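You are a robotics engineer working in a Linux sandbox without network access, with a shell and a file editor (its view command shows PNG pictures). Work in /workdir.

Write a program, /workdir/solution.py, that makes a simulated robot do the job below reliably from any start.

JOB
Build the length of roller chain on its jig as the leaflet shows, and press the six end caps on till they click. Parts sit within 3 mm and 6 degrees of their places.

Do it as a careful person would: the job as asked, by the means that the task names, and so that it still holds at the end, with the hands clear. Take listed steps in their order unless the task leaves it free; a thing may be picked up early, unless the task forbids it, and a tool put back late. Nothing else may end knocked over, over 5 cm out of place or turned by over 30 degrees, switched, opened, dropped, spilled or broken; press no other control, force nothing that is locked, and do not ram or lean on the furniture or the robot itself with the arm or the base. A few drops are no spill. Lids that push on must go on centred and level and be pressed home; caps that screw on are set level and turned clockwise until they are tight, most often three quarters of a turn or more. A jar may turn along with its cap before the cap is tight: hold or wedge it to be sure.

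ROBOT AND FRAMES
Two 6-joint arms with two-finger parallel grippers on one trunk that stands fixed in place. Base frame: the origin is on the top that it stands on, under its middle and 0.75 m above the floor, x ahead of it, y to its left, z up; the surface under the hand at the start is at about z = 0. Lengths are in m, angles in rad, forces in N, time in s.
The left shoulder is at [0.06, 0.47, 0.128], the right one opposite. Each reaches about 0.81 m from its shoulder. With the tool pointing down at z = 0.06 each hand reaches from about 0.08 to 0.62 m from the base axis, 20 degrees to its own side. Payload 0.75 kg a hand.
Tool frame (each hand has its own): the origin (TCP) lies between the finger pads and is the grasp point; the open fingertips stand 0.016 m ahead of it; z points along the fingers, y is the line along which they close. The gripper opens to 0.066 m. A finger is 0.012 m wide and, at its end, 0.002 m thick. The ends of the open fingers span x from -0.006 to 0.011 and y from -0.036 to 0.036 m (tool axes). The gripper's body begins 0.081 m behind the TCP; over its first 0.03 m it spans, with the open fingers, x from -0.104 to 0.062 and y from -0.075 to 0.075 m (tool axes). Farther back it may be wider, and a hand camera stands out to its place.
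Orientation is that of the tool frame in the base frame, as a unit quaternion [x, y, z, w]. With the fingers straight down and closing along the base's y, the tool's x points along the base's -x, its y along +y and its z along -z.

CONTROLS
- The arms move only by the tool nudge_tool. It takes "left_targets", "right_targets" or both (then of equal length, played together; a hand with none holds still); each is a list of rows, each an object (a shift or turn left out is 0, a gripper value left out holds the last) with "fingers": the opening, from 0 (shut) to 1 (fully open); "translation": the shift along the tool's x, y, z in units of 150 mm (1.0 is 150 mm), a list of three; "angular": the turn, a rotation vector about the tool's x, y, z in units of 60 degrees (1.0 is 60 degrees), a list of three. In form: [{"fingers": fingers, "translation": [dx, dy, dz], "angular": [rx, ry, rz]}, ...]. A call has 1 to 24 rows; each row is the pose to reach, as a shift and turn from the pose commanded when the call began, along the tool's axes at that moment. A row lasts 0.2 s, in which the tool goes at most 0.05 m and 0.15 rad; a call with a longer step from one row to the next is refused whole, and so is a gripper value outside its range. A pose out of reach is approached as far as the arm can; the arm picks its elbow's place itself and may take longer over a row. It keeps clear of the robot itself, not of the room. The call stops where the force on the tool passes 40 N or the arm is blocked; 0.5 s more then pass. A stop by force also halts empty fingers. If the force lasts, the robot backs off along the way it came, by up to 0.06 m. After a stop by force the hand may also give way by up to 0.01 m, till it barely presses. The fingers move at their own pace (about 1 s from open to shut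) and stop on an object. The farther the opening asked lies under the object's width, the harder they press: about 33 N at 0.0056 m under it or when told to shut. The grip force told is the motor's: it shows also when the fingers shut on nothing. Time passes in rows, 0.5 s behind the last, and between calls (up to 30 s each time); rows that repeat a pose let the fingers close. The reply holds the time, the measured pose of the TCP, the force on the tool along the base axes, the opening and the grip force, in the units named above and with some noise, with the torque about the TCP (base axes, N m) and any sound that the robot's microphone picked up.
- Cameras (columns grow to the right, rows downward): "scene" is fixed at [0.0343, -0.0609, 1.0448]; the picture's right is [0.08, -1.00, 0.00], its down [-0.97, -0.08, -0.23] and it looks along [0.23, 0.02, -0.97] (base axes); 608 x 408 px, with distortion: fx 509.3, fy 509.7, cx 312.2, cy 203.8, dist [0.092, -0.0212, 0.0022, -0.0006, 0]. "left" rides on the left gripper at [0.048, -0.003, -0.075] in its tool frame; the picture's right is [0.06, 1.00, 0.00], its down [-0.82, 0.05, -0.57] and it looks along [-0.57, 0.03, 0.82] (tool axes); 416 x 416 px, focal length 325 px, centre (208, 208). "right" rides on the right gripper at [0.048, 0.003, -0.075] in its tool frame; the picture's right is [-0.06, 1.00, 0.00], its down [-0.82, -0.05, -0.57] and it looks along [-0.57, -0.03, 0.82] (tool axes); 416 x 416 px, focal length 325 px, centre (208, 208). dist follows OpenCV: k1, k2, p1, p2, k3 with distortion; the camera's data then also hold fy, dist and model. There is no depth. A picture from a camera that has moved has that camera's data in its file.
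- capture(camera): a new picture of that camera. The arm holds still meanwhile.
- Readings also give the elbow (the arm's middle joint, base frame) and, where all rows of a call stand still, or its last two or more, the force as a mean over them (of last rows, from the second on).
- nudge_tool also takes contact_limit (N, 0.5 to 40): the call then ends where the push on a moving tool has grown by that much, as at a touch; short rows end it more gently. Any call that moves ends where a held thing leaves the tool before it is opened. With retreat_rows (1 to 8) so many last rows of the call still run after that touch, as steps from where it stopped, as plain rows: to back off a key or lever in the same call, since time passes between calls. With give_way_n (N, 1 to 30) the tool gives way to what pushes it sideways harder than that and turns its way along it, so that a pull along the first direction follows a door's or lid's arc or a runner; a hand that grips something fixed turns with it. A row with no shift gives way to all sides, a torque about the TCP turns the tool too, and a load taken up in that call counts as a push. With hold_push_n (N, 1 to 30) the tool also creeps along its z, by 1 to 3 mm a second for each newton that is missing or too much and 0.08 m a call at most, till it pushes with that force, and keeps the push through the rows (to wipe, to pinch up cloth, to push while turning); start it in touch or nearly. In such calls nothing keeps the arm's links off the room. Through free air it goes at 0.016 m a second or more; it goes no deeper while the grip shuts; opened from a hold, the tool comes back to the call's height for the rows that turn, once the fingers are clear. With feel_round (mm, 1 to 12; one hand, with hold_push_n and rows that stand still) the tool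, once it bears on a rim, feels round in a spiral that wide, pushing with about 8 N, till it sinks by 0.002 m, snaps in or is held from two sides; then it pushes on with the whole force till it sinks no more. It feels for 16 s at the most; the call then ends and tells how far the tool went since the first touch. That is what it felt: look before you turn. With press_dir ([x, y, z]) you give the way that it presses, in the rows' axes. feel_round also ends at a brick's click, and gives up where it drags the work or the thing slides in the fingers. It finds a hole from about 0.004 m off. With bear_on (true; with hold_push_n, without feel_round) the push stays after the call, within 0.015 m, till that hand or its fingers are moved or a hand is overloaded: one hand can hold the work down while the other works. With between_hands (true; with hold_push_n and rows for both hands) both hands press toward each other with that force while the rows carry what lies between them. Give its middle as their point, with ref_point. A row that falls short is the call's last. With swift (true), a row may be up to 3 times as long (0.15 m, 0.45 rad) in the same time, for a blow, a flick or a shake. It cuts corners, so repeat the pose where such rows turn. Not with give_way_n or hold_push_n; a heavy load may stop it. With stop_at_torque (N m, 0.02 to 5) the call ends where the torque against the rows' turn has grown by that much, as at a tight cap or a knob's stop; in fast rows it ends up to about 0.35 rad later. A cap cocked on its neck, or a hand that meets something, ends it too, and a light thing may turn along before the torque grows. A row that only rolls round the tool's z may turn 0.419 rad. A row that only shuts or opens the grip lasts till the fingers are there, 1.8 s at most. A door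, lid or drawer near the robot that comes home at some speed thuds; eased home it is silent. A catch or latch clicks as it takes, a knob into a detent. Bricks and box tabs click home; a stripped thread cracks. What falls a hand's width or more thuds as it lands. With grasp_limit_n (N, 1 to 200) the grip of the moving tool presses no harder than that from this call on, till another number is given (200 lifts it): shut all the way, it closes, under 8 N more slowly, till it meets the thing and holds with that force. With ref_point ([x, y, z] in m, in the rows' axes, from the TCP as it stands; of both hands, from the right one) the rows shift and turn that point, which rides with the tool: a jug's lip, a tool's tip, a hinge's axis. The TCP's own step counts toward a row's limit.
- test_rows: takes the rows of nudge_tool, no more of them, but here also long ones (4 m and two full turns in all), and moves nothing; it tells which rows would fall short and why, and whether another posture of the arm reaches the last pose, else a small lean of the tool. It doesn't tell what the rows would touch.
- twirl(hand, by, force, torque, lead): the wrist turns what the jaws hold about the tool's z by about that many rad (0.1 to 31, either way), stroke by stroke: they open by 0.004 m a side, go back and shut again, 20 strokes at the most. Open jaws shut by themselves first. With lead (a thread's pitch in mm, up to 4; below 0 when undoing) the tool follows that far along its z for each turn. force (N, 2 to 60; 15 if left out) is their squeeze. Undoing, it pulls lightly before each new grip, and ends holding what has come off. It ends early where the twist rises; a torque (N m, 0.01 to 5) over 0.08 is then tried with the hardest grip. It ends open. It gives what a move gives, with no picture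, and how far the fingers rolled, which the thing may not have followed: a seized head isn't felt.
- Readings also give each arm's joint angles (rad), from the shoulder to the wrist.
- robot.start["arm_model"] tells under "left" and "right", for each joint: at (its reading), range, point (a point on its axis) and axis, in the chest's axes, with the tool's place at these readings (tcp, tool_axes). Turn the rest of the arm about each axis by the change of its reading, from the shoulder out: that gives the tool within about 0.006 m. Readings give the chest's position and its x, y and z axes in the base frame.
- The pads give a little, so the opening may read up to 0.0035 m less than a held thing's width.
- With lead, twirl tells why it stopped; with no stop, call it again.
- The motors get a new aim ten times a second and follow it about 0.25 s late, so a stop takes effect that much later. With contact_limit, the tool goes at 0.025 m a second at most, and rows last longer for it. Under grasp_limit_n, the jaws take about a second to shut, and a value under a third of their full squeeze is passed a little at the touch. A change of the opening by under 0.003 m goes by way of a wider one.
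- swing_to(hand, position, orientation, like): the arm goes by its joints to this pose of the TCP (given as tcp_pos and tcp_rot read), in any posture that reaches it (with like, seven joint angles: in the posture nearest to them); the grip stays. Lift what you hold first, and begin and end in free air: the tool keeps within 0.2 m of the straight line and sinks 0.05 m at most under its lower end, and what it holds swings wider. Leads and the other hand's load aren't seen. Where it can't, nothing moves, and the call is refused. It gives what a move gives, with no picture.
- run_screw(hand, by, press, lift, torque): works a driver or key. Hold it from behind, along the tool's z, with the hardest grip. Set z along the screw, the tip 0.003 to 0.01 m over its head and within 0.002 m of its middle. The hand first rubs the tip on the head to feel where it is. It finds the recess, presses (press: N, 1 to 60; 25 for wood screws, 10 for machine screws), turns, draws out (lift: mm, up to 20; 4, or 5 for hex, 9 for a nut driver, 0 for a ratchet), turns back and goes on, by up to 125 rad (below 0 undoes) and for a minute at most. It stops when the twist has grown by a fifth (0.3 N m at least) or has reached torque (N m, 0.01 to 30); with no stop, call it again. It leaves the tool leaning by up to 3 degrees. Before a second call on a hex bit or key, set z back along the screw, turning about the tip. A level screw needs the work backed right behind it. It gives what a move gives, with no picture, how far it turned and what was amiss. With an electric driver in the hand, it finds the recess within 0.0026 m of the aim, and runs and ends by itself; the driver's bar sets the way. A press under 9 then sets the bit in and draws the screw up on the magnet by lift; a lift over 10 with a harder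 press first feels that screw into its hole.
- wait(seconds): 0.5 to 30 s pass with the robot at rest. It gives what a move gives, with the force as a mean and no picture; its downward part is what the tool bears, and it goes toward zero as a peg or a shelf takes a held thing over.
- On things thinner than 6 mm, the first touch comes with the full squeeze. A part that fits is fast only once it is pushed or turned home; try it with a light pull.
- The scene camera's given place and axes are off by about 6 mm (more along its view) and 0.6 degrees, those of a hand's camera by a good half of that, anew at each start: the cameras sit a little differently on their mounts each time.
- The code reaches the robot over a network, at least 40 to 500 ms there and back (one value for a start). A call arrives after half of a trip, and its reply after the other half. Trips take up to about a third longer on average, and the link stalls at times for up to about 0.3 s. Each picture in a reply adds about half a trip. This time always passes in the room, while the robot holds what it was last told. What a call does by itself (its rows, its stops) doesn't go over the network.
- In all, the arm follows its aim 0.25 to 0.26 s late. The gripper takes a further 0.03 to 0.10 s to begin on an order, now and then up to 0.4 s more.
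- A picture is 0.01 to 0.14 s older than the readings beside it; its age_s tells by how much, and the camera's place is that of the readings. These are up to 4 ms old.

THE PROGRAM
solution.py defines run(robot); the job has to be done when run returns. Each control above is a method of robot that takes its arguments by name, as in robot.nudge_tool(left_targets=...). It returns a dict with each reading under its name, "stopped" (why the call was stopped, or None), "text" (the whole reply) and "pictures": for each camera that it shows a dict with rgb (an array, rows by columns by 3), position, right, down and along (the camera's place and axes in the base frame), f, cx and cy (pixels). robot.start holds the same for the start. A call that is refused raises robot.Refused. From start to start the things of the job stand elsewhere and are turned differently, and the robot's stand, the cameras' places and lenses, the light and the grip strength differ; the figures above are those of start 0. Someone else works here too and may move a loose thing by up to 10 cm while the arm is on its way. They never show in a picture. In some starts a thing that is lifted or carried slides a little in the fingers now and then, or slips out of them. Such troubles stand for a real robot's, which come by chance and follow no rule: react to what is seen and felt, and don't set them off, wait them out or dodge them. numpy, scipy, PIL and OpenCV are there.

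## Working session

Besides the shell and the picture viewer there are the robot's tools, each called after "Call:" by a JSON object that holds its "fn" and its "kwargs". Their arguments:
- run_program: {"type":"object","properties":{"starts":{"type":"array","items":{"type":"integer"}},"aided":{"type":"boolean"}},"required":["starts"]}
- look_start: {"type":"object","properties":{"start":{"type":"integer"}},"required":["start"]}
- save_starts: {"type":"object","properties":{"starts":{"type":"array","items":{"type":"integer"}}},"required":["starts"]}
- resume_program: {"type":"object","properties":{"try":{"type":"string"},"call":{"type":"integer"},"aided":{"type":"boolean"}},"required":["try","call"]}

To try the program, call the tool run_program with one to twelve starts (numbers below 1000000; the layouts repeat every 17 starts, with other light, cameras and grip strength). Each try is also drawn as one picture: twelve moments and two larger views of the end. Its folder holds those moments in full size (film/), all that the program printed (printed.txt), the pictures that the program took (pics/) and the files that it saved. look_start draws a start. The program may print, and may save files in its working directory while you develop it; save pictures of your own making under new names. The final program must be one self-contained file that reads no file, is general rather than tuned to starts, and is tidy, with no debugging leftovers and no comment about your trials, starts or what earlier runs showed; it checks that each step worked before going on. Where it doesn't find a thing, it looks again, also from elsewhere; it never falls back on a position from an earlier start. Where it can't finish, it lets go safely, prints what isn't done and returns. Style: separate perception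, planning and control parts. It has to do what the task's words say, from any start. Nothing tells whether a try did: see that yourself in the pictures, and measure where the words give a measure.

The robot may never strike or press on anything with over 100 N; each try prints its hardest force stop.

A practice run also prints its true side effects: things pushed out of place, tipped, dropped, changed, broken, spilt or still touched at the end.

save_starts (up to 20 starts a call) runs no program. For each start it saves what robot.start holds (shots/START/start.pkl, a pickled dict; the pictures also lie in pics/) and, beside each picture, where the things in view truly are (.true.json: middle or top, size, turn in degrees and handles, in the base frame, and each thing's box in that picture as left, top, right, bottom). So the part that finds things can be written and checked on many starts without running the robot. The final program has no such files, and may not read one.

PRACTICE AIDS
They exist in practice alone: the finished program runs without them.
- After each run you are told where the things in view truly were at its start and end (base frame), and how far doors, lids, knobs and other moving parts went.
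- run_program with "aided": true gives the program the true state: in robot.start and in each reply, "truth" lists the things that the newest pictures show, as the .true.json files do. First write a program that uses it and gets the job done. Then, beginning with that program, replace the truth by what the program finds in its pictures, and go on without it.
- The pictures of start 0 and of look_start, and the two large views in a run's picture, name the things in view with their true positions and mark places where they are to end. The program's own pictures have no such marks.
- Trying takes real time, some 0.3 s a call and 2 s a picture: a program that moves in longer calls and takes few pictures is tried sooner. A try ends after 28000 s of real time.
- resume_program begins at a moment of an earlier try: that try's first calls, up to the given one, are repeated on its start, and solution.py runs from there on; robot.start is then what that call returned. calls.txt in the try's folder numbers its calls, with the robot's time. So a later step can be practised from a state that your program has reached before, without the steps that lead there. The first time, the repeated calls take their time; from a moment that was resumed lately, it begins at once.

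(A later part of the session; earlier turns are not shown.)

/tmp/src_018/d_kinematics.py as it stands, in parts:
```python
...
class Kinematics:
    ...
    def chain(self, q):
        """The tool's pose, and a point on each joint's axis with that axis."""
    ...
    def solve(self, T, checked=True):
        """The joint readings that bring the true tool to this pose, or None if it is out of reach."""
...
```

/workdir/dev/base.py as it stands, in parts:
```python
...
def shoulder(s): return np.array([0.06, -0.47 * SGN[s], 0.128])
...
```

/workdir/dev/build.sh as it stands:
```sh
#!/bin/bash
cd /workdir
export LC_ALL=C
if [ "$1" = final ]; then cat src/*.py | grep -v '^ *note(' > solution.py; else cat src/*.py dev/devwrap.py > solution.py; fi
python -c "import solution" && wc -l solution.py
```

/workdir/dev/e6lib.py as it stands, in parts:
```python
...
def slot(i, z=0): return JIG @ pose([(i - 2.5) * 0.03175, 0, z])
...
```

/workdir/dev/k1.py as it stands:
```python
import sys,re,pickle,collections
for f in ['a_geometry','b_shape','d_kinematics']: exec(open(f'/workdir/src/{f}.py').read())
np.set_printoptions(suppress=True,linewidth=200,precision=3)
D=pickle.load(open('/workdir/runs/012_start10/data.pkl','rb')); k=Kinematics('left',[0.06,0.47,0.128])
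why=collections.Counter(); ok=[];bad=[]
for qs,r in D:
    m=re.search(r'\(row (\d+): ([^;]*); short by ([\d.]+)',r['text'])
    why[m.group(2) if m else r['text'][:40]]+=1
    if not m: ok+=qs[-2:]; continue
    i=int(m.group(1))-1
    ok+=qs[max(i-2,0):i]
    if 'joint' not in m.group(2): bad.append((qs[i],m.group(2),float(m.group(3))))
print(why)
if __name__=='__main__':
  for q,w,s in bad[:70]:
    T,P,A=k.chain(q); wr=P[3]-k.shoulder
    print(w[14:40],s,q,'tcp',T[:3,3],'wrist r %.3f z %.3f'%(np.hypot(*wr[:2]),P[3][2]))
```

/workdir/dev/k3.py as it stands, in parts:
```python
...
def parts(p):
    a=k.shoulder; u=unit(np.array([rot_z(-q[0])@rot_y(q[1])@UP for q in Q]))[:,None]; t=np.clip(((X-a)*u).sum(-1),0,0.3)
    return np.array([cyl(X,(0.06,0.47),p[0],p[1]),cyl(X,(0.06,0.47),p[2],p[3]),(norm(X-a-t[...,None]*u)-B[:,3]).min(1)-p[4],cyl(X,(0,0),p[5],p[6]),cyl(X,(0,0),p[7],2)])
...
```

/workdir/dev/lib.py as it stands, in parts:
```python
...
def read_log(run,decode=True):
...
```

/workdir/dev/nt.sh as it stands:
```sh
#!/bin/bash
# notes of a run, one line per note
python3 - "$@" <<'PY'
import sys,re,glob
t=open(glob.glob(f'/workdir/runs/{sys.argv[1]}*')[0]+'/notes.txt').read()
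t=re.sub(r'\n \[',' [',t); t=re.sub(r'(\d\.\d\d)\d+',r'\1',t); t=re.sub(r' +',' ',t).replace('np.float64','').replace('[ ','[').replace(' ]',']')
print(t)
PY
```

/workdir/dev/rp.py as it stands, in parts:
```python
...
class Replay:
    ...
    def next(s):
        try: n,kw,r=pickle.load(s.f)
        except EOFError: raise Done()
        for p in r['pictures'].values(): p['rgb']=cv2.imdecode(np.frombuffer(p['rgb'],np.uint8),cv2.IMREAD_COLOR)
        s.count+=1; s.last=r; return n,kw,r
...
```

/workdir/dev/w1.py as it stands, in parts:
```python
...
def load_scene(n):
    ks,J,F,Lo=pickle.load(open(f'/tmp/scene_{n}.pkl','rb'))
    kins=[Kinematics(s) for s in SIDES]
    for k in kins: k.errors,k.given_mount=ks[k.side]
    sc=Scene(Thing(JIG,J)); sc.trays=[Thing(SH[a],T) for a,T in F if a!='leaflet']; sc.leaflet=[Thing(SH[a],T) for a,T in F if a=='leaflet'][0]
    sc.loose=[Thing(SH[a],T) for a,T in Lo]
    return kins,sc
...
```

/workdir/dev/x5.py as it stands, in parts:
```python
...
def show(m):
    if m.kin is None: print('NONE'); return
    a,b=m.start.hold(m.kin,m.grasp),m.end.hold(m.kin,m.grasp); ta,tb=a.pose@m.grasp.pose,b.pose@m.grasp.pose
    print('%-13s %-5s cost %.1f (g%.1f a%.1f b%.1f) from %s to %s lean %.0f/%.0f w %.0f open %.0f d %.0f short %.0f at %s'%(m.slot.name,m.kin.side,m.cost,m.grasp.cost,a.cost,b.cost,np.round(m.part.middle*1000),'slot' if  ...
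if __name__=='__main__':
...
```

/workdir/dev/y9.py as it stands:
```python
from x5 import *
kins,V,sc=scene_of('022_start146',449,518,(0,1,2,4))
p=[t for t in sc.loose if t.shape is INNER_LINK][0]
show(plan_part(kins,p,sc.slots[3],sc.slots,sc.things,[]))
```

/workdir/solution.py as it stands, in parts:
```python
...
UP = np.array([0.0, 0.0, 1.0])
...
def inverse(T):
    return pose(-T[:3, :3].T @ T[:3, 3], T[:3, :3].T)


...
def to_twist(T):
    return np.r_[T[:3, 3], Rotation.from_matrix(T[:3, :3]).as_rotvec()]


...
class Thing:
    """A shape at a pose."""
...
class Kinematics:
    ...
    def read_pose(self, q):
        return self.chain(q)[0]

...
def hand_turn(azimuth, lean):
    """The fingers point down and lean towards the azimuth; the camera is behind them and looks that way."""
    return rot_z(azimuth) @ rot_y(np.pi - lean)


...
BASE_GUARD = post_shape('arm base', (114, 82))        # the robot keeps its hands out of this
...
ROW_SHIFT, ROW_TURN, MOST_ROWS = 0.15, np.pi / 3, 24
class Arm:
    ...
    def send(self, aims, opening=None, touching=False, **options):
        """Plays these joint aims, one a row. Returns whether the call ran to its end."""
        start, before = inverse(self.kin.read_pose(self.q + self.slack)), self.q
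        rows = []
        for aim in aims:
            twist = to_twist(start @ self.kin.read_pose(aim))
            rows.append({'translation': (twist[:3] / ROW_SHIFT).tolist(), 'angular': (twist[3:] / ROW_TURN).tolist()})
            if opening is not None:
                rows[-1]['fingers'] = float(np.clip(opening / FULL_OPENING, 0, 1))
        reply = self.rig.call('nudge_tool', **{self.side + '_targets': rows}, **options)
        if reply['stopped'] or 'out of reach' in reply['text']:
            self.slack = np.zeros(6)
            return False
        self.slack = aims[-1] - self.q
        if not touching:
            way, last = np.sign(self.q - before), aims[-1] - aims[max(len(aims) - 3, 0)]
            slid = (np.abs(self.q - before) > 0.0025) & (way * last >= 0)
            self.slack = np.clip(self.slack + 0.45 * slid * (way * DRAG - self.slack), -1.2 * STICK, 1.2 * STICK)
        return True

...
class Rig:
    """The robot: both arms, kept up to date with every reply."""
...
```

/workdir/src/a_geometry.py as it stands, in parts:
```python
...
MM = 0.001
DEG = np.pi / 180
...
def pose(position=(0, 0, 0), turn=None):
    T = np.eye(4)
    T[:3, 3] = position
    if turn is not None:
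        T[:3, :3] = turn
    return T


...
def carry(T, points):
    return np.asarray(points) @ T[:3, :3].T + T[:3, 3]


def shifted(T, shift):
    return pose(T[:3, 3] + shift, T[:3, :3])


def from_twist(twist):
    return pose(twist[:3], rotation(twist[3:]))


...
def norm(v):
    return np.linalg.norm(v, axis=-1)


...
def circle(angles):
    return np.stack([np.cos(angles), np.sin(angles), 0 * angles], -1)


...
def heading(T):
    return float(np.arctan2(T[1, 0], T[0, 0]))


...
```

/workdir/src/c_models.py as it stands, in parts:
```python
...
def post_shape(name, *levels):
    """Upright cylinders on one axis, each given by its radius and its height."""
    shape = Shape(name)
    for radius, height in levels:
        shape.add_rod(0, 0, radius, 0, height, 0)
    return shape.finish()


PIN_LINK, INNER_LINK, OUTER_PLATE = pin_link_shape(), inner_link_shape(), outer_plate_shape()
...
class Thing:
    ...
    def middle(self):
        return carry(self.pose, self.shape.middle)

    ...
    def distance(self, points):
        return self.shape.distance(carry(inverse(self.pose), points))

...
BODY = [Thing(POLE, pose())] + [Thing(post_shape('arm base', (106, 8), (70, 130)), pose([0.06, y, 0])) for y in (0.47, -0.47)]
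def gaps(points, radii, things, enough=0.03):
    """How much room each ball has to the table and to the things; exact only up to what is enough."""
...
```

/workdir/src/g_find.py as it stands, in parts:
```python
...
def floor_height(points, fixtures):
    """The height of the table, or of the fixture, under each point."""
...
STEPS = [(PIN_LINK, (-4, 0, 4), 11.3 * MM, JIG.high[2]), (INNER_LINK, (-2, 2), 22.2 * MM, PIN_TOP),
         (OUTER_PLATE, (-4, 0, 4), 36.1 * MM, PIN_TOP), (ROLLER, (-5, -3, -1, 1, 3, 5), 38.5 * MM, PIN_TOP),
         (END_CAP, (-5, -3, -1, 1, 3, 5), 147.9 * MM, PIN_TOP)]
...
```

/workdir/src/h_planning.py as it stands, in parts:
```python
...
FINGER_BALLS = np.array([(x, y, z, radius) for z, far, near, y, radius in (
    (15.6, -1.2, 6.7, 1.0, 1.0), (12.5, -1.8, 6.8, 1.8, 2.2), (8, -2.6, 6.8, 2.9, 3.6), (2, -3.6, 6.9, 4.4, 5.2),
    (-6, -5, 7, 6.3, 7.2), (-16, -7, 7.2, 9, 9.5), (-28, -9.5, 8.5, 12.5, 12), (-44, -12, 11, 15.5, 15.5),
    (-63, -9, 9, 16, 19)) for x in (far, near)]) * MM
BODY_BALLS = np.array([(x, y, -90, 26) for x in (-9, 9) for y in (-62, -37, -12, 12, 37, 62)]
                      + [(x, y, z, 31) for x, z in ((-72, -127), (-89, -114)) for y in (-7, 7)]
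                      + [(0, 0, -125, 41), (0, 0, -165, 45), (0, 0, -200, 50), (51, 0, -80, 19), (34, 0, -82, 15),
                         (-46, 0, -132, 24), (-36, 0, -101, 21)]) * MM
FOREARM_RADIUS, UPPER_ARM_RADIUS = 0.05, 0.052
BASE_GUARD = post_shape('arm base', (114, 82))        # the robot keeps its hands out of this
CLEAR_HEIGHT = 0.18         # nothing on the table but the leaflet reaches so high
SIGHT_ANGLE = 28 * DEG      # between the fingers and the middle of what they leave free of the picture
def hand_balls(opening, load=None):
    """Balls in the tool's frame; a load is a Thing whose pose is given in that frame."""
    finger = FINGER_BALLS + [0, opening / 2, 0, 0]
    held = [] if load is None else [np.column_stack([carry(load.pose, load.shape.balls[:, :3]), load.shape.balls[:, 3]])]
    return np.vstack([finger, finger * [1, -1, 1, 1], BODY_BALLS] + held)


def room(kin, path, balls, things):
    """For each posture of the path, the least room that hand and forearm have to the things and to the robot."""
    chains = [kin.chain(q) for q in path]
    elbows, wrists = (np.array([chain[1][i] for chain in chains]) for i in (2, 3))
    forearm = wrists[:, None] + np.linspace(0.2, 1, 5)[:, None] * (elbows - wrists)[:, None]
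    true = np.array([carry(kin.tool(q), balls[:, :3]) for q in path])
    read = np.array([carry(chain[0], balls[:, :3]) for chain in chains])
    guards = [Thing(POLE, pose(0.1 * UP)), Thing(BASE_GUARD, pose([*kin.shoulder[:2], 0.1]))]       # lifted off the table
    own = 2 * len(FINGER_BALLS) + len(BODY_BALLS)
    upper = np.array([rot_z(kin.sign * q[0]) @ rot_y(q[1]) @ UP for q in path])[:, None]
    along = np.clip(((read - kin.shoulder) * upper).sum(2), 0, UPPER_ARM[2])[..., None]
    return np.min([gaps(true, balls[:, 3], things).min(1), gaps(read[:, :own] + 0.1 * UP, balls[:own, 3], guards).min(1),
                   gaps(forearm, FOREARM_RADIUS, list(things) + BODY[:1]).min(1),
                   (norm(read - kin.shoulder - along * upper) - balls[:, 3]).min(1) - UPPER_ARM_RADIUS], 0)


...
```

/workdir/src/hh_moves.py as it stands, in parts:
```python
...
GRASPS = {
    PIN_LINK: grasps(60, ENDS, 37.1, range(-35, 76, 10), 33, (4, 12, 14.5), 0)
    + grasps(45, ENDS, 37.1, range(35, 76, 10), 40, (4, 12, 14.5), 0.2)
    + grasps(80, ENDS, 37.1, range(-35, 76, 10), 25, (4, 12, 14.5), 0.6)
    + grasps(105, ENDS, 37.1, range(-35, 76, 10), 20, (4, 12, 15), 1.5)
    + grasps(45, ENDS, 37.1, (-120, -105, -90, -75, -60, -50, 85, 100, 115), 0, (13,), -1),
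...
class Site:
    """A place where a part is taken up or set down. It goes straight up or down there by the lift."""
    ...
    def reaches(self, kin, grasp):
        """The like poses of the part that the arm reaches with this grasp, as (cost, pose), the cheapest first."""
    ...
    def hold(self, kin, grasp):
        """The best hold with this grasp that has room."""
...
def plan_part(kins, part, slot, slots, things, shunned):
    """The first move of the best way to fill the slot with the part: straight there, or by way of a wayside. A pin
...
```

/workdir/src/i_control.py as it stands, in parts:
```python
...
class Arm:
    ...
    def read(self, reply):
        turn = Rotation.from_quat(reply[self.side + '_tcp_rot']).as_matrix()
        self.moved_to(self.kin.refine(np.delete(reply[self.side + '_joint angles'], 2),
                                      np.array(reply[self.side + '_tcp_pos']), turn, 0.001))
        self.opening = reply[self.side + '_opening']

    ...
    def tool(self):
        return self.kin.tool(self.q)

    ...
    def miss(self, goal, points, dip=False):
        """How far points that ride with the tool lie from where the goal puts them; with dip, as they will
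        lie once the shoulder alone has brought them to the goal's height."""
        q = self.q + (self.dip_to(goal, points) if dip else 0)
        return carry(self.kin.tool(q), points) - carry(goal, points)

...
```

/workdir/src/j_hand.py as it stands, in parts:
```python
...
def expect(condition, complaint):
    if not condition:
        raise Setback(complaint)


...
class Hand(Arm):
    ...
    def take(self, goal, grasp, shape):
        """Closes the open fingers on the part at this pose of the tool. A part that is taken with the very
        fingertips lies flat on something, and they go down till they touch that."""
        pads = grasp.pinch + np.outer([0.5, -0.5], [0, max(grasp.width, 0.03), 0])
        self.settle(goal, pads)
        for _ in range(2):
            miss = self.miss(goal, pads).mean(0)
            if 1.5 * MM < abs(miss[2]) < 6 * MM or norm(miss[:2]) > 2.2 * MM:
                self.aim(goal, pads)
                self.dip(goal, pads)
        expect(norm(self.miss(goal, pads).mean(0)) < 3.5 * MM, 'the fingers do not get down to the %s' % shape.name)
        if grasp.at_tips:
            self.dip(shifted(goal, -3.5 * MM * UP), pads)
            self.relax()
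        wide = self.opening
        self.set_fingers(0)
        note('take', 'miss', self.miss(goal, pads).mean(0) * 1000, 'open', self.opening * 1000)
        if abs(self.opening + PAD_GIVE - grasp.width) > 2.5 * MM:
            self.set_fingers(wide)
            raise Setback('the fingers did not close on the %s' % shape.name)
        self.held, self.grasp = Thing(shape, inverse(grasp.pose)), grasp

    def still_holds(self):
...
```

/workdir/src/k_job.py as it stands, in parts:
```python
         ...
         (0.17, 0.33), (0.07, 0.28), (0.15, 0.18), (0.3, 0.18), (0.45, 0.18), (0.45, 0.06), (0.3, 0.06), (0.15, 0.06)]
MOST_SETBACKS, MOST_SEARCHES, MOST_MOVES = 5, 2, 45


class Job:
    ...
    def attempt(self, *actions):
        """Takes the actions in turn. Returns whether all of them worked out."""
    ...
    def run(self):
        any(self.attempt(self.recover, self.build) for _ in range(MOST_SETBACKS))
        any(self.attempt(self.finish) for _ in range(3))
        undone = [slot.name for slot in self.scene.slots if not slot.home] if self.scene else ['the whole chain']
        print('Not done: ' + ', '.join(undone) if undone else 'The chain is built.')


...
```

```bash
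cd /workdir/dev; python y8.py > /tmp/o; tail -n +2 /tmp/o | sort -k14,14 -n -r | head -4; cat >> y9.py <<'E'
things=[t for t in sc.things if t is not p]
site=Site(p.shape,p.pose,things); k=kins[0]
for g in GRASPS[INNER_LINK]:
    if abs(carry(g.pose,g.pinch)[0])>0.01:
        for c,T in site.reaches(k,g):
            q=k.solve(T@g.pose); b=hand_balls(g.width+0.004); r=room(k,[q],b,things)[0]
            if r>-0.008:
                G=gaps(carry(k.tool(q),b[:,:3]),b[:,3],things); i=G.argmin()
                print('lean %.0f'%(np.arccos(-g.pose[2,2])/DEG),'room %.1f'%(r*1000),b[i]*1000,G[i]*1000,site.hold(k,g).cost,[(t.shape.name,round(t.distance(carry(k.tool(q),b[i:i+1,:3]))[0]*1000)) for t in things if t.distance(carry(k.tool(q),b[i:i+1,:3]))[0]<b[i,3]+0.003])
E
python y9.py
```

```text
left w16 lean 30 c 0.0 things -0 guard -6 upper 54 all -6 [ 0.7 -0.1  2.6  0.2  1.1  0.2]
left w16 lean 45 c 0.0 things -15 guard -6 upper 77 all -15 [0.7 0.2 2.5 0.2 1.3 0.2]
left w16 lean 15 c 0.0 things -1 guard -17 upper 34 all -17 [ 0.8 -0.3  2.7  0.1  1.   0.4]
left w16 lean 30 c 0.0 things -5 guard -20 upper 41 all -20 [ 0.8 -0.1  2.6  0.2  1.1  0.2]
NONE
lean 30 room -5.3 [ 6.8 11.6 12.5  2.2] 0.9853598587985704 inf [('arm base', 3)]
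```

```bash
cd /workdir/dev; ls; grep -l test_rows *.py ../runs/*/solution.py | head; head -c 1500 k3.py; cat devwrap.py
```

```text
base.py
build.sh
devwrap.py
e1.py
e10run.py
e11run.py
e2.py
e3.py
e4.py
e4run.py
e5run.py
e6lib.py
e6run.py
e7run.py
e8run.py
e9run.py
fake.py
g1.py
g2.py
g3.py
g4.py
geo.py
j1.py
j2.py
j3.py
k1.py
k2.py
k3.py
lib.py
mont.py
nt.sh
plot.py
rect.py
rp.py
s1.py
study.py
study1.py
study2.py
study3.py
study4.py
t1.py
t2.py
t3.py
t4.py
u1.py
u10.py
u11.py
u2.py
u3.py
u4.py
u5.py
u6.py
u7.py
u8.py
u9.py
v1.py
w1.py
w2.py
w3.py
x1.py
x2.py
x3.py
x4.py
x5.py
x6.py
x7.py
x8.py
x9.py
y1.py
y2.py
y3.py
y4.py
y5.py
y6.py
y7.py
y8.py
y9.py
z1.py
z2.py
z3.py
z4.py
e9run.py
g1.py
../runs/012_start10/solution.py
../runs/017_start111/solution.py
from k1 import *
from scipy.optimize import minimize
def hand_balls(opening):
    h=opening/2/MM
    finger=[(5.5,1,14.5,2),(0,1,14.5,2),(6,2,9,3),(-1.5,2,9,3),(7,4,1,4.5),(-3.5,4,1,4.5),(9,7,-10,7),(-6,7,-10,7),(11,11,-26,10),(-11,11,-26,10),(16,15,-47,13),(-16,15,-47,13),(8,16,-65,14),(-8,16,-65,14)]
    B=[(x,s*(h+y),z,r) for s in(1,-1) for x,y,z,r in finger]
    B+=[(x,y,-90,19) for x in(-9,9) for y in(-62,-37,-12,12,37,62)]
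    B+=[(0,0,-125,33),(0,0,-165,35),(0,0,-200,38),(51,0,-80,12),(34,0,-82,8),(-46,0,-132,16)]+[(x,y,z,23) for x,z in((-72,-127),(-89,-114)) for y in(-7,7)]
    return np.array(B)*MM
B=hand_balls(0.066)
Q=np.array(ok+[b[0] for b in bad]); y=np.r_[np.ones(len(ok)),-np.ones(len(bad))]
X=np.array([carry(k.read_pose(q),B[:,:3]) for q in Q]); E=np.array([k.chain(q)[1][2] for q in Q])
def cyl(X,c,r,h):
    g=np.stack([np.hypot(X[...,0]-c[0],X[...,1]-c[1])-r,X[...,2]-h],-1); return (norm(np.maximum(g,0))+np.minimum(g.max(-1),0)-B[:,3]).min(1)
def parts(p):
    a=k.shoulder; u=unit(np.array([rot_z(-q[0])@rot_y(q[1])@UP for q in Q]))[:,None]; t=np.clip(((X-a)*u).sum(-1),0,0.3)
    return np.array([cyl(X,(0.06,0.47),p[0],p[1]),cyl(X,(0.06,0.47),p[2],p[3]),(norm(X-a-t[...,None]*u)-B[:,3]).min(1)-p[4],cyl(X,(0,0),p[5],p[6]),cyl(X,(0,0),p[7],2)])
def loss(p): return np.logaddexp(0,-y*parts(p/100).min(0)/0.004).sum()
best=None
for p0 in ([11,3,7,15,4,7,10,3],[12,8,5,16,3,8,5,4],[9,12,13,2,3,6,15,2]):
    r=minimize(loss,np.array(p0,float),method='Powell'); d=parts(r

# ---- development logging (not part of the final program) ----
import pickle as _pickle, time as _time, traceback as _traceback
_run = run


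class _Logged:
    def __init__(self, robot):
        self._robot, self.start, self.Refused = robot, robot.start, robot.Refused
        self._file, self.count = open('log.pkl', 'wb'), 0
        self._put('start', {}, robot.start)
        globals()['DEV'] = self

    def _put(self, name, arguments, reply):
        reply = dict(reply)
        reply['pictures'] = {k: dict(p, rgb=cv2.imencode('.png', np.asarray(p['rgb'], np.uint8))[1].tobytes())
                             for k, p in reply.get('pictures', {}).items()}
        if reply.get('truth'): self.truth = reply['truth']
        _pickle.dump((name, arguments, reply), self._file); self._file.flush()

    def __getattr__(self, name):
        def call(**arguments):
            reply = getattr(self._robot, name)(**arguments)
            self.count += 1
            self._put(name, arguments, reply)
            if reply.get('stopped') or 'out of reach' in reply['text']:
                note('   !!', reply.get('stopped'), [l for l in reply['text'].split('\n') if 'out of reach' in l])
            if reply.get('heard'): note('   heard', reply['heard'])
            return reply
        return call


_notes = None


def note(*a):
    global _notes
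    if _notes is None: _notes = open('notes.txt', 'w')
    print('#%d' % DEV.count, *a, file=_notes, flush=True)


def run(robot):
    np.set_printoptions(suppress=True, linewidth=200, precision=1)
    t0, c0 = _time.time(), _time.process_time()
    logged = _Logged(robot)
    try: _run(logged)
    except Exception: note(_traceback.format_exc()); raise
    finally: print('calls %d real %.0f cpu %.0f' % (logged.count, _time.time() - t0, _time.process_time() - c0))
```

```bash
cd /workdir; cp solution.py /tmp/solution_022.py; cat > dev/p1run.py <<'E'

def run(robot):
    rig=Rig(robot,Hand); arm=rig.arms[0]; k=arm.kin; start=inverse(k.read_pose(arm.q))
    for az in (-20,-45,-65,-90,-115):
      for lean,flip,z in ((30,0,0.018),(-30,180,0.018),(45,0,0.018),(45,0,0.06),(-30,150,0.018)):
        a=az*DEG; rows=[]; rs=np.arange(0.15,0.08,-0.004); poses=[]
        for r,h in [(0.2,0.2),(0.2,z)]+[(r,z) for r in rs]:
            T=pose([0.06+r*np.cos(a),0.47+r*np.sin(a),h],hand_turn(a+np.pi+flip*DEG,lean*DEG)); poses.append(T); t=to_twist(start@T)
            rows.append({'translation':(t[:3]/ROW_SHIFT).tolist(),'angular':(t[3:]/ROW_TURN).tolist(),'fingers':0.3})
        if k.solve(poses[8]) is None: continue
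        try: txt=robot.test_rows(left_targets=rows)['text']
        except robot.Refused as e: txt='REFUSED '+str(e)
        b=hand_balls(0.02); G=[Thing(BASE_GUARD, pose([*k.shoulder[:2], 0.1]))]
        mine=[gaps(carry(T,b[:,:3])+0.1*UP,b[:,3],G).min() for T in poses]
        print(az,lean,flip,z,'mine first bad row',1+next(i for i,m in enumerate(mine+[-1]) if m<0),txt.replace('\n',' ')[:330])
E
LC_ALL=C; cat src/*.py dev/p1run.py | grep -v '^ *note(' > solution.py; python -c "import solution"
```

```text
(no output)
```

Call:
{"fn": "run_program", "kwargs": {"starts": [146], "aided": true}}

```text
start 146: the program ran to its end; ended at 4 s after 10 calls; force stops 0; side effects: none; picture: runs/023_start146/film.png
truly, at the start (base frame, m): pin link middle [0.38, 0.145, 0.073], turned -80.0 degrees; outer plate middle [0.206, 0.423, 0.025], turned -92.0 degrees; pin link middle [0.357, 0.01, 0.073], turned 84.0 degrees; outer plate middle [0.203, 0.353, 0.025], turned -92.0 degrees; pin link middle [0.397, 0.409, 0.073], turned -178.0 degrees; outer plate middle [0.2, 0.283, 0.025], turned -92.0 degrees; inner link middle [0.115, 0.301, 0.007], turned -22.0 degrees; inner link middle [0.192, 0.026, 0.007], turned 85.0 degrees; conveyor roller middle [0.26, -0.17, 0.07], turned -87.0 degrees; conveyor roller middle [0.263, -0.234, 0.07], turned -87.0 degrees; conveyor roller middle [0.267, -0.299, 0.07], turned -87.0 degrees; conveyor roller middle [0.319, -0.166, 0.07], turned -87.0 degrees; conveyor roller middle [0.323, -0.231, 0.07], turned -87.0 degrees; conveyor roller middle [0.327, -0.296, 0.07], turned -87.0 degrees; end cap middle [0.158, -0.176, 0.023], turned -87.0 degrees; end cap middle [0.162, -0.241, 0.023], turned -87.0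 degrees
truly, at the end (base frame, m): pin link middle [0.38, 0.145, 0.073], turned -80.0 degrees; outer plate middle [0.206, 0.423, 0.025], turned -92.0 degrees; pin link middle [0.357, 0.01, 0.073], turned 84.0 degrees; outer plate middle [0.203, 0.353, 0.025], turned -92.0 degrees; pin link middle [0.397, 0.409, 0.073], turned -178.0 degrees; outer plate middle [0.2, 0.283, 0.025], turned -92.0 degrees; inner link middle [0.115, 0.301, 0.007], turned -22.0 degrees; inner link middle [0.192, 0.026, 0.007], turned 85.0 degrees; conveyor roller middle [0.26, -0.17, 0.07], turned -87.0 degrees; conveyor roller middle [0.263, -0.234, 0.07], turned -87.0 degrees; conveyor roller middle [0.267, -0.299, 0.07], turned -87.0 degrees; conveyor roller middle [0.319, -0.166, 0.07], turned -87.0 degrees; conveyor roller middle [0.323, -0.231, 0.07], turned -87.0 degrees; conveyor roller middle [0.327, -0.296, 0.07], turned -87.0 degrees; end cap middle [0.158, -0.176, 0.023], turned -87.0 degrees; end cap middle [0.162, -0.241, 0.023], turned -87.0 degrees
-20 -30 180 0.018 mine first bad row 9 left hand would fall short: row 13, 14, 15, 16, 17, 18, 19, 20 (row 13: the arm would meet the robot's body; short by 0.006 m and 0.0 rad; no clear posture reaches the last pose from here)
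-20 -30 150 0.018 mine first bad row 8 left hand would fall short: row 7, 8, 9, 10, 11, 12, 13, 14, 15, 16, 17, 18, 19, 20 (row 7: the arm would meet the robot's body; short by 0.004 m and 0.0 rad; no clear posture reaches the last pose from here)
-45 -30 180 0.018 mine first bad row 9 left hand would fall short: row 13, 14, 15, 16, 17, 18, 19, 20 (row 13: the arm would meet the robot's body; short by 0.005 m and 0.0 rad; no clear posture reaches the last pose from here)
-45 -30 150 0.018 mine first bad row 8 left hand would fall short: row 10, 11, 12, 13, 14, 15, 16, 17, 18, 19, 20 (row 10: the arm would meet the robot's body; short by 0.006 m and 0.0 rad; no clear posture reaches the last pose from here)
-65 -30 180 0.018 mine first bad row 9 left hand would fall short: row 13, 14, 15, 16, 17, 18, 19, 20 (row 13: the arm would meet the robot's body; short by 0.003 m and 0.0 rad; no clear posture reaches the last pose from here)
-65 -30 150 0.018 mine first bad row 8 left hand would fall short: row 10, 11, 12, 13, 14, 15, 16, 17, 18, 19, 20 (row 10: the arm would meet the robot's body; short by 0.003 m and 0.0 rad; no clear posture reaches the last pose from here)
-90 -30 180 0.018 mine first bad row 9 left hand would fall short: row 13, 14, 15, 16, 17, 18, 19, 20 (row 13: the arm would meet the robot's body; short by 0.003 m and 0.0 rad; no clear posture reaches the last pose from here)
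-90 -30 150 0.018 mine first bad row 8 left hand would fall short: row 8, 9, 10, 11, 12, 13, 14, 15, 16, 17, 18, 19, 20 (row 8: the arm would meet the robot's body; short by 0.005 m and 0.0 rad; no clear posture reaches the last pose from here)
-115 -30 180 0.018 mine first bad row 9 left hand would fall short: row 14, 15, 16, 17, 18, 19, 20 (row 14: the arm would meet the robot's body; short by 0.006 m and 0.0 rad; no clear posture reaches the last pose from here)
-115 -30 150 0.018 mine first bad row 8 left hand would fall short: row 8, 9, 10, 11, 12, 13, 14, 15, 16, 17, 18, 19, 20 (row 8: the arm would meet the robot's body; short by 0.004 m and 0.0 rad; no clear posture reaches the last pose from here)
```

```bash
cd /workdir; python - <<'E'
p='src/h_planning.py'; s=open(p).read()
s=s.replace('''BASE_GUARD = post_shape('arm base', (114, 82))        # the robot keeps its hands out of this
''','''BASE_GUARD = post_shape('arm base', (114, 82))        # the robot keeps its hands out of this,
TIP_LEEWAY = 10 * MM                                  # but for so much at the fingertips
''')
s=s.replace('''    own = 2 * len(FINGER_BALLS) + len(BODY_BALLS)
''','''    own = 2 * len(FINGER_BALLS) + len(BODY_BALLS)
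    guarded = balls[:own, 3] - TIP_LEEWAY * (balls[:own, 2] > -0.03)
''')
s=s.replace("gaps(read[:, :own] + 0.1 * UP, balls[:own, 3], guards)","gaps(read[:, :own] + 0.1 * UP, guarded, guards)")
open(p,'w').write(s)
p='src/j_hand.py'; s=open(p).read()
s=s.replace('''        expect(norm(self.miss(goal, pads).mean(0)) < 3.5 * MM, 'the fingers do not get down to the %s' % shape.name)
''','''        miss = self.miss(goal, pads).mean(0)
        expect(norm(np.r_[miss[:2], max(miss[2], 0)]) < 3.5 * MM, 'the fingers do not get down to the %s' % shape.name)
''')
s=s.replace('''        self.held, self.grasp = Thing(shape, inverse(grasp.pose)), grasp
''','''        pinch = pose(grasp.pinch)
        askew = to_twist(inverse(self.tool @ pinch) @ goal @ pinch) * [1, 0, 1, 0, 1, 0]       # the pads true up the rest
        self.held, self.grasp = Thing(shape, pinch @ from_twist(askew) @ inverse(grasp.pose @ pinch)), grasp
''')
open(p,'w').write(s)
E
cd dev; python y9.py
```

```text
NONE
lean 30 room -2.9 [ 6.8 11.6 12.5  2.2] 0.9853598587985704 inf [('arm base', 3)]
```

```bash
cd /workdir/dev; cat >> y9.py <<'E'
                read=carry(k.chain(q)[0],b[:,:3]); Gd=gaps(read+0.1*UP,b[:,3]-TIP_LEEWAY*(b[:,2]>-0.03),[Thing(BASE_GUARD, pose([*k.shoulder[:2], 0.1]))]); j=np.argsort(Gd)[:3]; print(b[j]*1000,Gd[j]*1000,read[j]*1000)
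E
python y9.py
```

```text
NONE
lean 30 room -2.9 [ 6.8 11.6 12.5  2.2] 0.9853598587985704 inf [('arm base', 3)]
[[ 11.   25.3 -44.   15.5]
 [  9.   25.8 -63.   19. ]
 [  6.8  12.8   8.    3.6]] [-2.9  3.9  4.7] [[151.3 382.2  60.2]
 [161.6 378.3  75.8]
 [126.5 379.5  12.7]]
```

```bash
cd /workdir; python - <<'E'
p='src/h_planning.py'; s=open(p).read()
s=s.replace('''TIP_LEEWAY = 10 * MM                                  # but for so much at the fingertips''','''FINGER_LEEWAY = 10 * MM                               # but lets the fingers in by so much''')
s=s.replace("balls[:own, 3] - TIP_LEEWAY * (balls[:own, 2] > -0.03)","balls[:own, 3] - FINGER_LEEWAY * (np.arange(own) < 2 * len(FINGER_BALLS))")
open(p,'w').write(s)
E
cd dev; head -4 y9.py > /tmp/y; cp /tmp/y y9.py; time python y9.py
```

```text
inner link 1  left  cost 7.1 (g2.2 a3.4 b1.5) from [105. 374.   7.] to slot lean 30/30 w 16 open 20 d 13 short 63 at [16.  0.  7.]
real	0m13.921s
user	0m13.999s
sys	0m0.136s
```

```bash
cd /workdir/dev; for r in "022_start138 955" "022_start142 856" "022_start152 239" "019_start133 236"; do set -- $r; ./nt.sh $1 | grep -A200 -B3 "#$2 SET" | grep "MOVE\|SETB\|found" | head -5 | cut -c1-110; echo; done; python - <<'E'
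from lib import *
for run,a,b,name in (('022_start138',950,1030,'end cap'),('022_start142',850,930,'end cap')):
    L=read_log(run,False); seen=[]
    for i in range(a,b):
        for t in L[i][2].get('truth') or []:
            if t['name']==name and t['centre'][2]<0.1 and not any(norm(np.array(t['centre'])-s)<0.003 for s in seen): seen.append(np.array(t['centre'])); print(run,i,t['centre'],t['yaw'],t['tilt'])
E
```

```text
#952 MOVE end cap 4 right 0.0 [266.7 -401.7 24.2] slot w 15.8 lean 0 at [0. 0. 8.5] deep 12.0
#955 SETBACK the end cap is not where it was
#1031 found [0, 0, 0, 0, 3] 2
#1035 MOVE end cap 4 right 0.2 [200.9 -447.6 23.1] slot w 15.8 lean 10 at [0. 0. 8.5] deep 12.0
#1071 MOVE end cap 5 right 0.0 [246.2 -462.6 24.3] slot w 15.8 lean 0 at [0. 0. 8.5] deep 12.0

#852 MOVE end cap 2 right 0.0 [240. -239.3 23.7] slot w 15.8 lean 10 at [0. 0. 8.5] deep 12.0
#856 SETBACK the end cap is not where it was
#930 found [0, 0, 0, 0, 5] 2
#934 MOVE end cap 2 right 0.0 [189.1 -268.8 23.4] slot w 15.8 lean 10 at [0. 0. 8.5] deep 12.0
#979 MOVE end cap 3 right 0.0 [181.4 -294.6 23.5] slot w 15.8 lean 10 at [0. 0. 8.5] deep 12.0

#235 MOVE inner link 1 left 4.6 [191.2 348.5 6.1] slot w 15.7 lean 30 at [-16. 0. 7.] deep 13.00
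#239 SETBACK the inner link is not where it was
#312 found [0, 2, 3, 6, 6] 2
#317 MOVE inner link 1 left 2.1 [262.2 356.2 6.4] slot w 47.4 lean 45 at [0. 0. 7.] deep 13.5
#360 MOVE inner link 2 right 0.8 [153. -115.2 7.2] slot w 47.4 lean 35 at [0. 0. 7.] deep 11.5

#232 MOVE inner link 1 left 1.6 [317.8 529.8 6.8] slot w 47.4 lean 45 at [0. 0. 7.] deep 13.5
#236 SETBACK the inner link is not where it was
#311 found [0, 2, 3, 6, 6] 2
#317 MOVE inner link 1 left 1.8 [383.6 569.9 6.7] slot w 15.7 lean 0 at [0. 0. 7.] deep 11.5
#354 MOVE inner link 2 left 3.4 [217.8 526.9 6.8] slot w 15.7 lean 0 at [0. 0. 7.] deep 13.5

022_start142 850 [0.179, -0.295, 0.023] -101.0 0
022_start142 899 [0.167, -0.359, 0.023] -101.0 0
```

```bash
cd /workdir; python - <<'E'
p='src/k_job.py'; s=open(p).read()
s=s.replace("MOST_SETBACKS, MOST_SEARCHES, MOST_MOVES = 5, 2, 45\n","""MOST_SETBACKS = 4           # in a row, with no part added to the chain between them
MOST_SEARCHES, MOST_MOVES = 3, 45
""")
s=s.replace('''        any(self.attempt(self.recover, self.build) for _ in range(MOST_SETBACKS))
''','''        setbacks = most_placed = 0
        while setbacks < MOST_SETBACKS and not self.attempt(self.recover, self.build):
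            placed = sum(slot.filled for slot in self.scene.slots) if self.scene else 0
            setbacks, most_placed = 1 if placed > most_placed else setbacks + 1, max(placed, most_placed)
''')
open(p,'w').write(s)
E
dev/build.sh; cat > dev/m1.py <<'E'
"""Monte Carlo: a part is moved by 5-10 cm; is there still a plan?"""
from x5 import *
R=np.random.default_rng(int(sys.argv[1]))
for n in list(range(102,119))*3:
    for k,reps in ((0,2),(1,5),(3,1),(4,2)):
      for _ in range(reps):
        kins,sc=load_scene(n); shape=STEPS[k][0]; order=[x[0] for x in STEPS]
        for s in sc.slots: s.filled=order.index(s.shape)<k
        sc.loose=[p for p in sc.loose if order.index(p.shape)>=k]
        c=[p for p in sc.loose if p.shape is shape and abs(p.pose[2,2])>0.95]
        if not c: continue
        p=c[R.integers(len(c))]; others=[t for t in sc.things if t is not p and t not in BODY[1:]]; z0=floor_height(p.middle[None],sc.fixtures)[0]
        for _ in range(200):
            T=shifted(p.pose,R.uniform(0.05,0.1)*circle(np.array(R.uniform(0,7)))); pts=carry(T,shape.corners)
            if np.abs(floor_height(pts,sc.fixtures)-z0).max()>0.002 or T[0,3]<0 or abs(T[1,3]-sc.jig.pose[1,3])>0.62 or np.hypot(T[0,3]-0.06,abs(T[1,3])-0.47)<0.1: continue
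            b=carry(T,shape.balls[:,:3]); b=b[b[:,2]>T[2,3]+0.003]; r=shape.high[1]
            if min(t.distance(b).min() for t in others if not (t in sc.trays and z0>0.005))>r+0.006: break
        else: continue
        p.pose=T; slots=sorted(sc.due,key=lambda s:s.middle[1]); parts=sorted((q for q in sc.loose if q.shape is shape),key=lambda q:q.middle[1]); slot=slots[min(parts.index(p),len(slots)-1)]
        t=time.time(); m=plan_part(kins,p,slot,sc.slots,sc.things,[])
        near=sorted((t.distance(carry(T,shape.middle)[None]+0.004*UP)[0],t.shape.name) for t in sc.things if t is not p and not (t in sc.trays and z0>0.005))[0]
        print(n,shape.name.replace(' ','_'),'cost %.1f'%m.cost,np.round(p.middle*1000),'yaw %.0f'%(heading(T)/DEG),'near %s %.0f'%(near[1],near[0]*1000),'%.0fs'%(time.time()-t),flush=True)
E
cd dev; OMP_NUM_THREADS=1 nohup nice python m1.py 1 > /tmp/m1.txt 2>&1 &
```

```text
2128 solution.py
```

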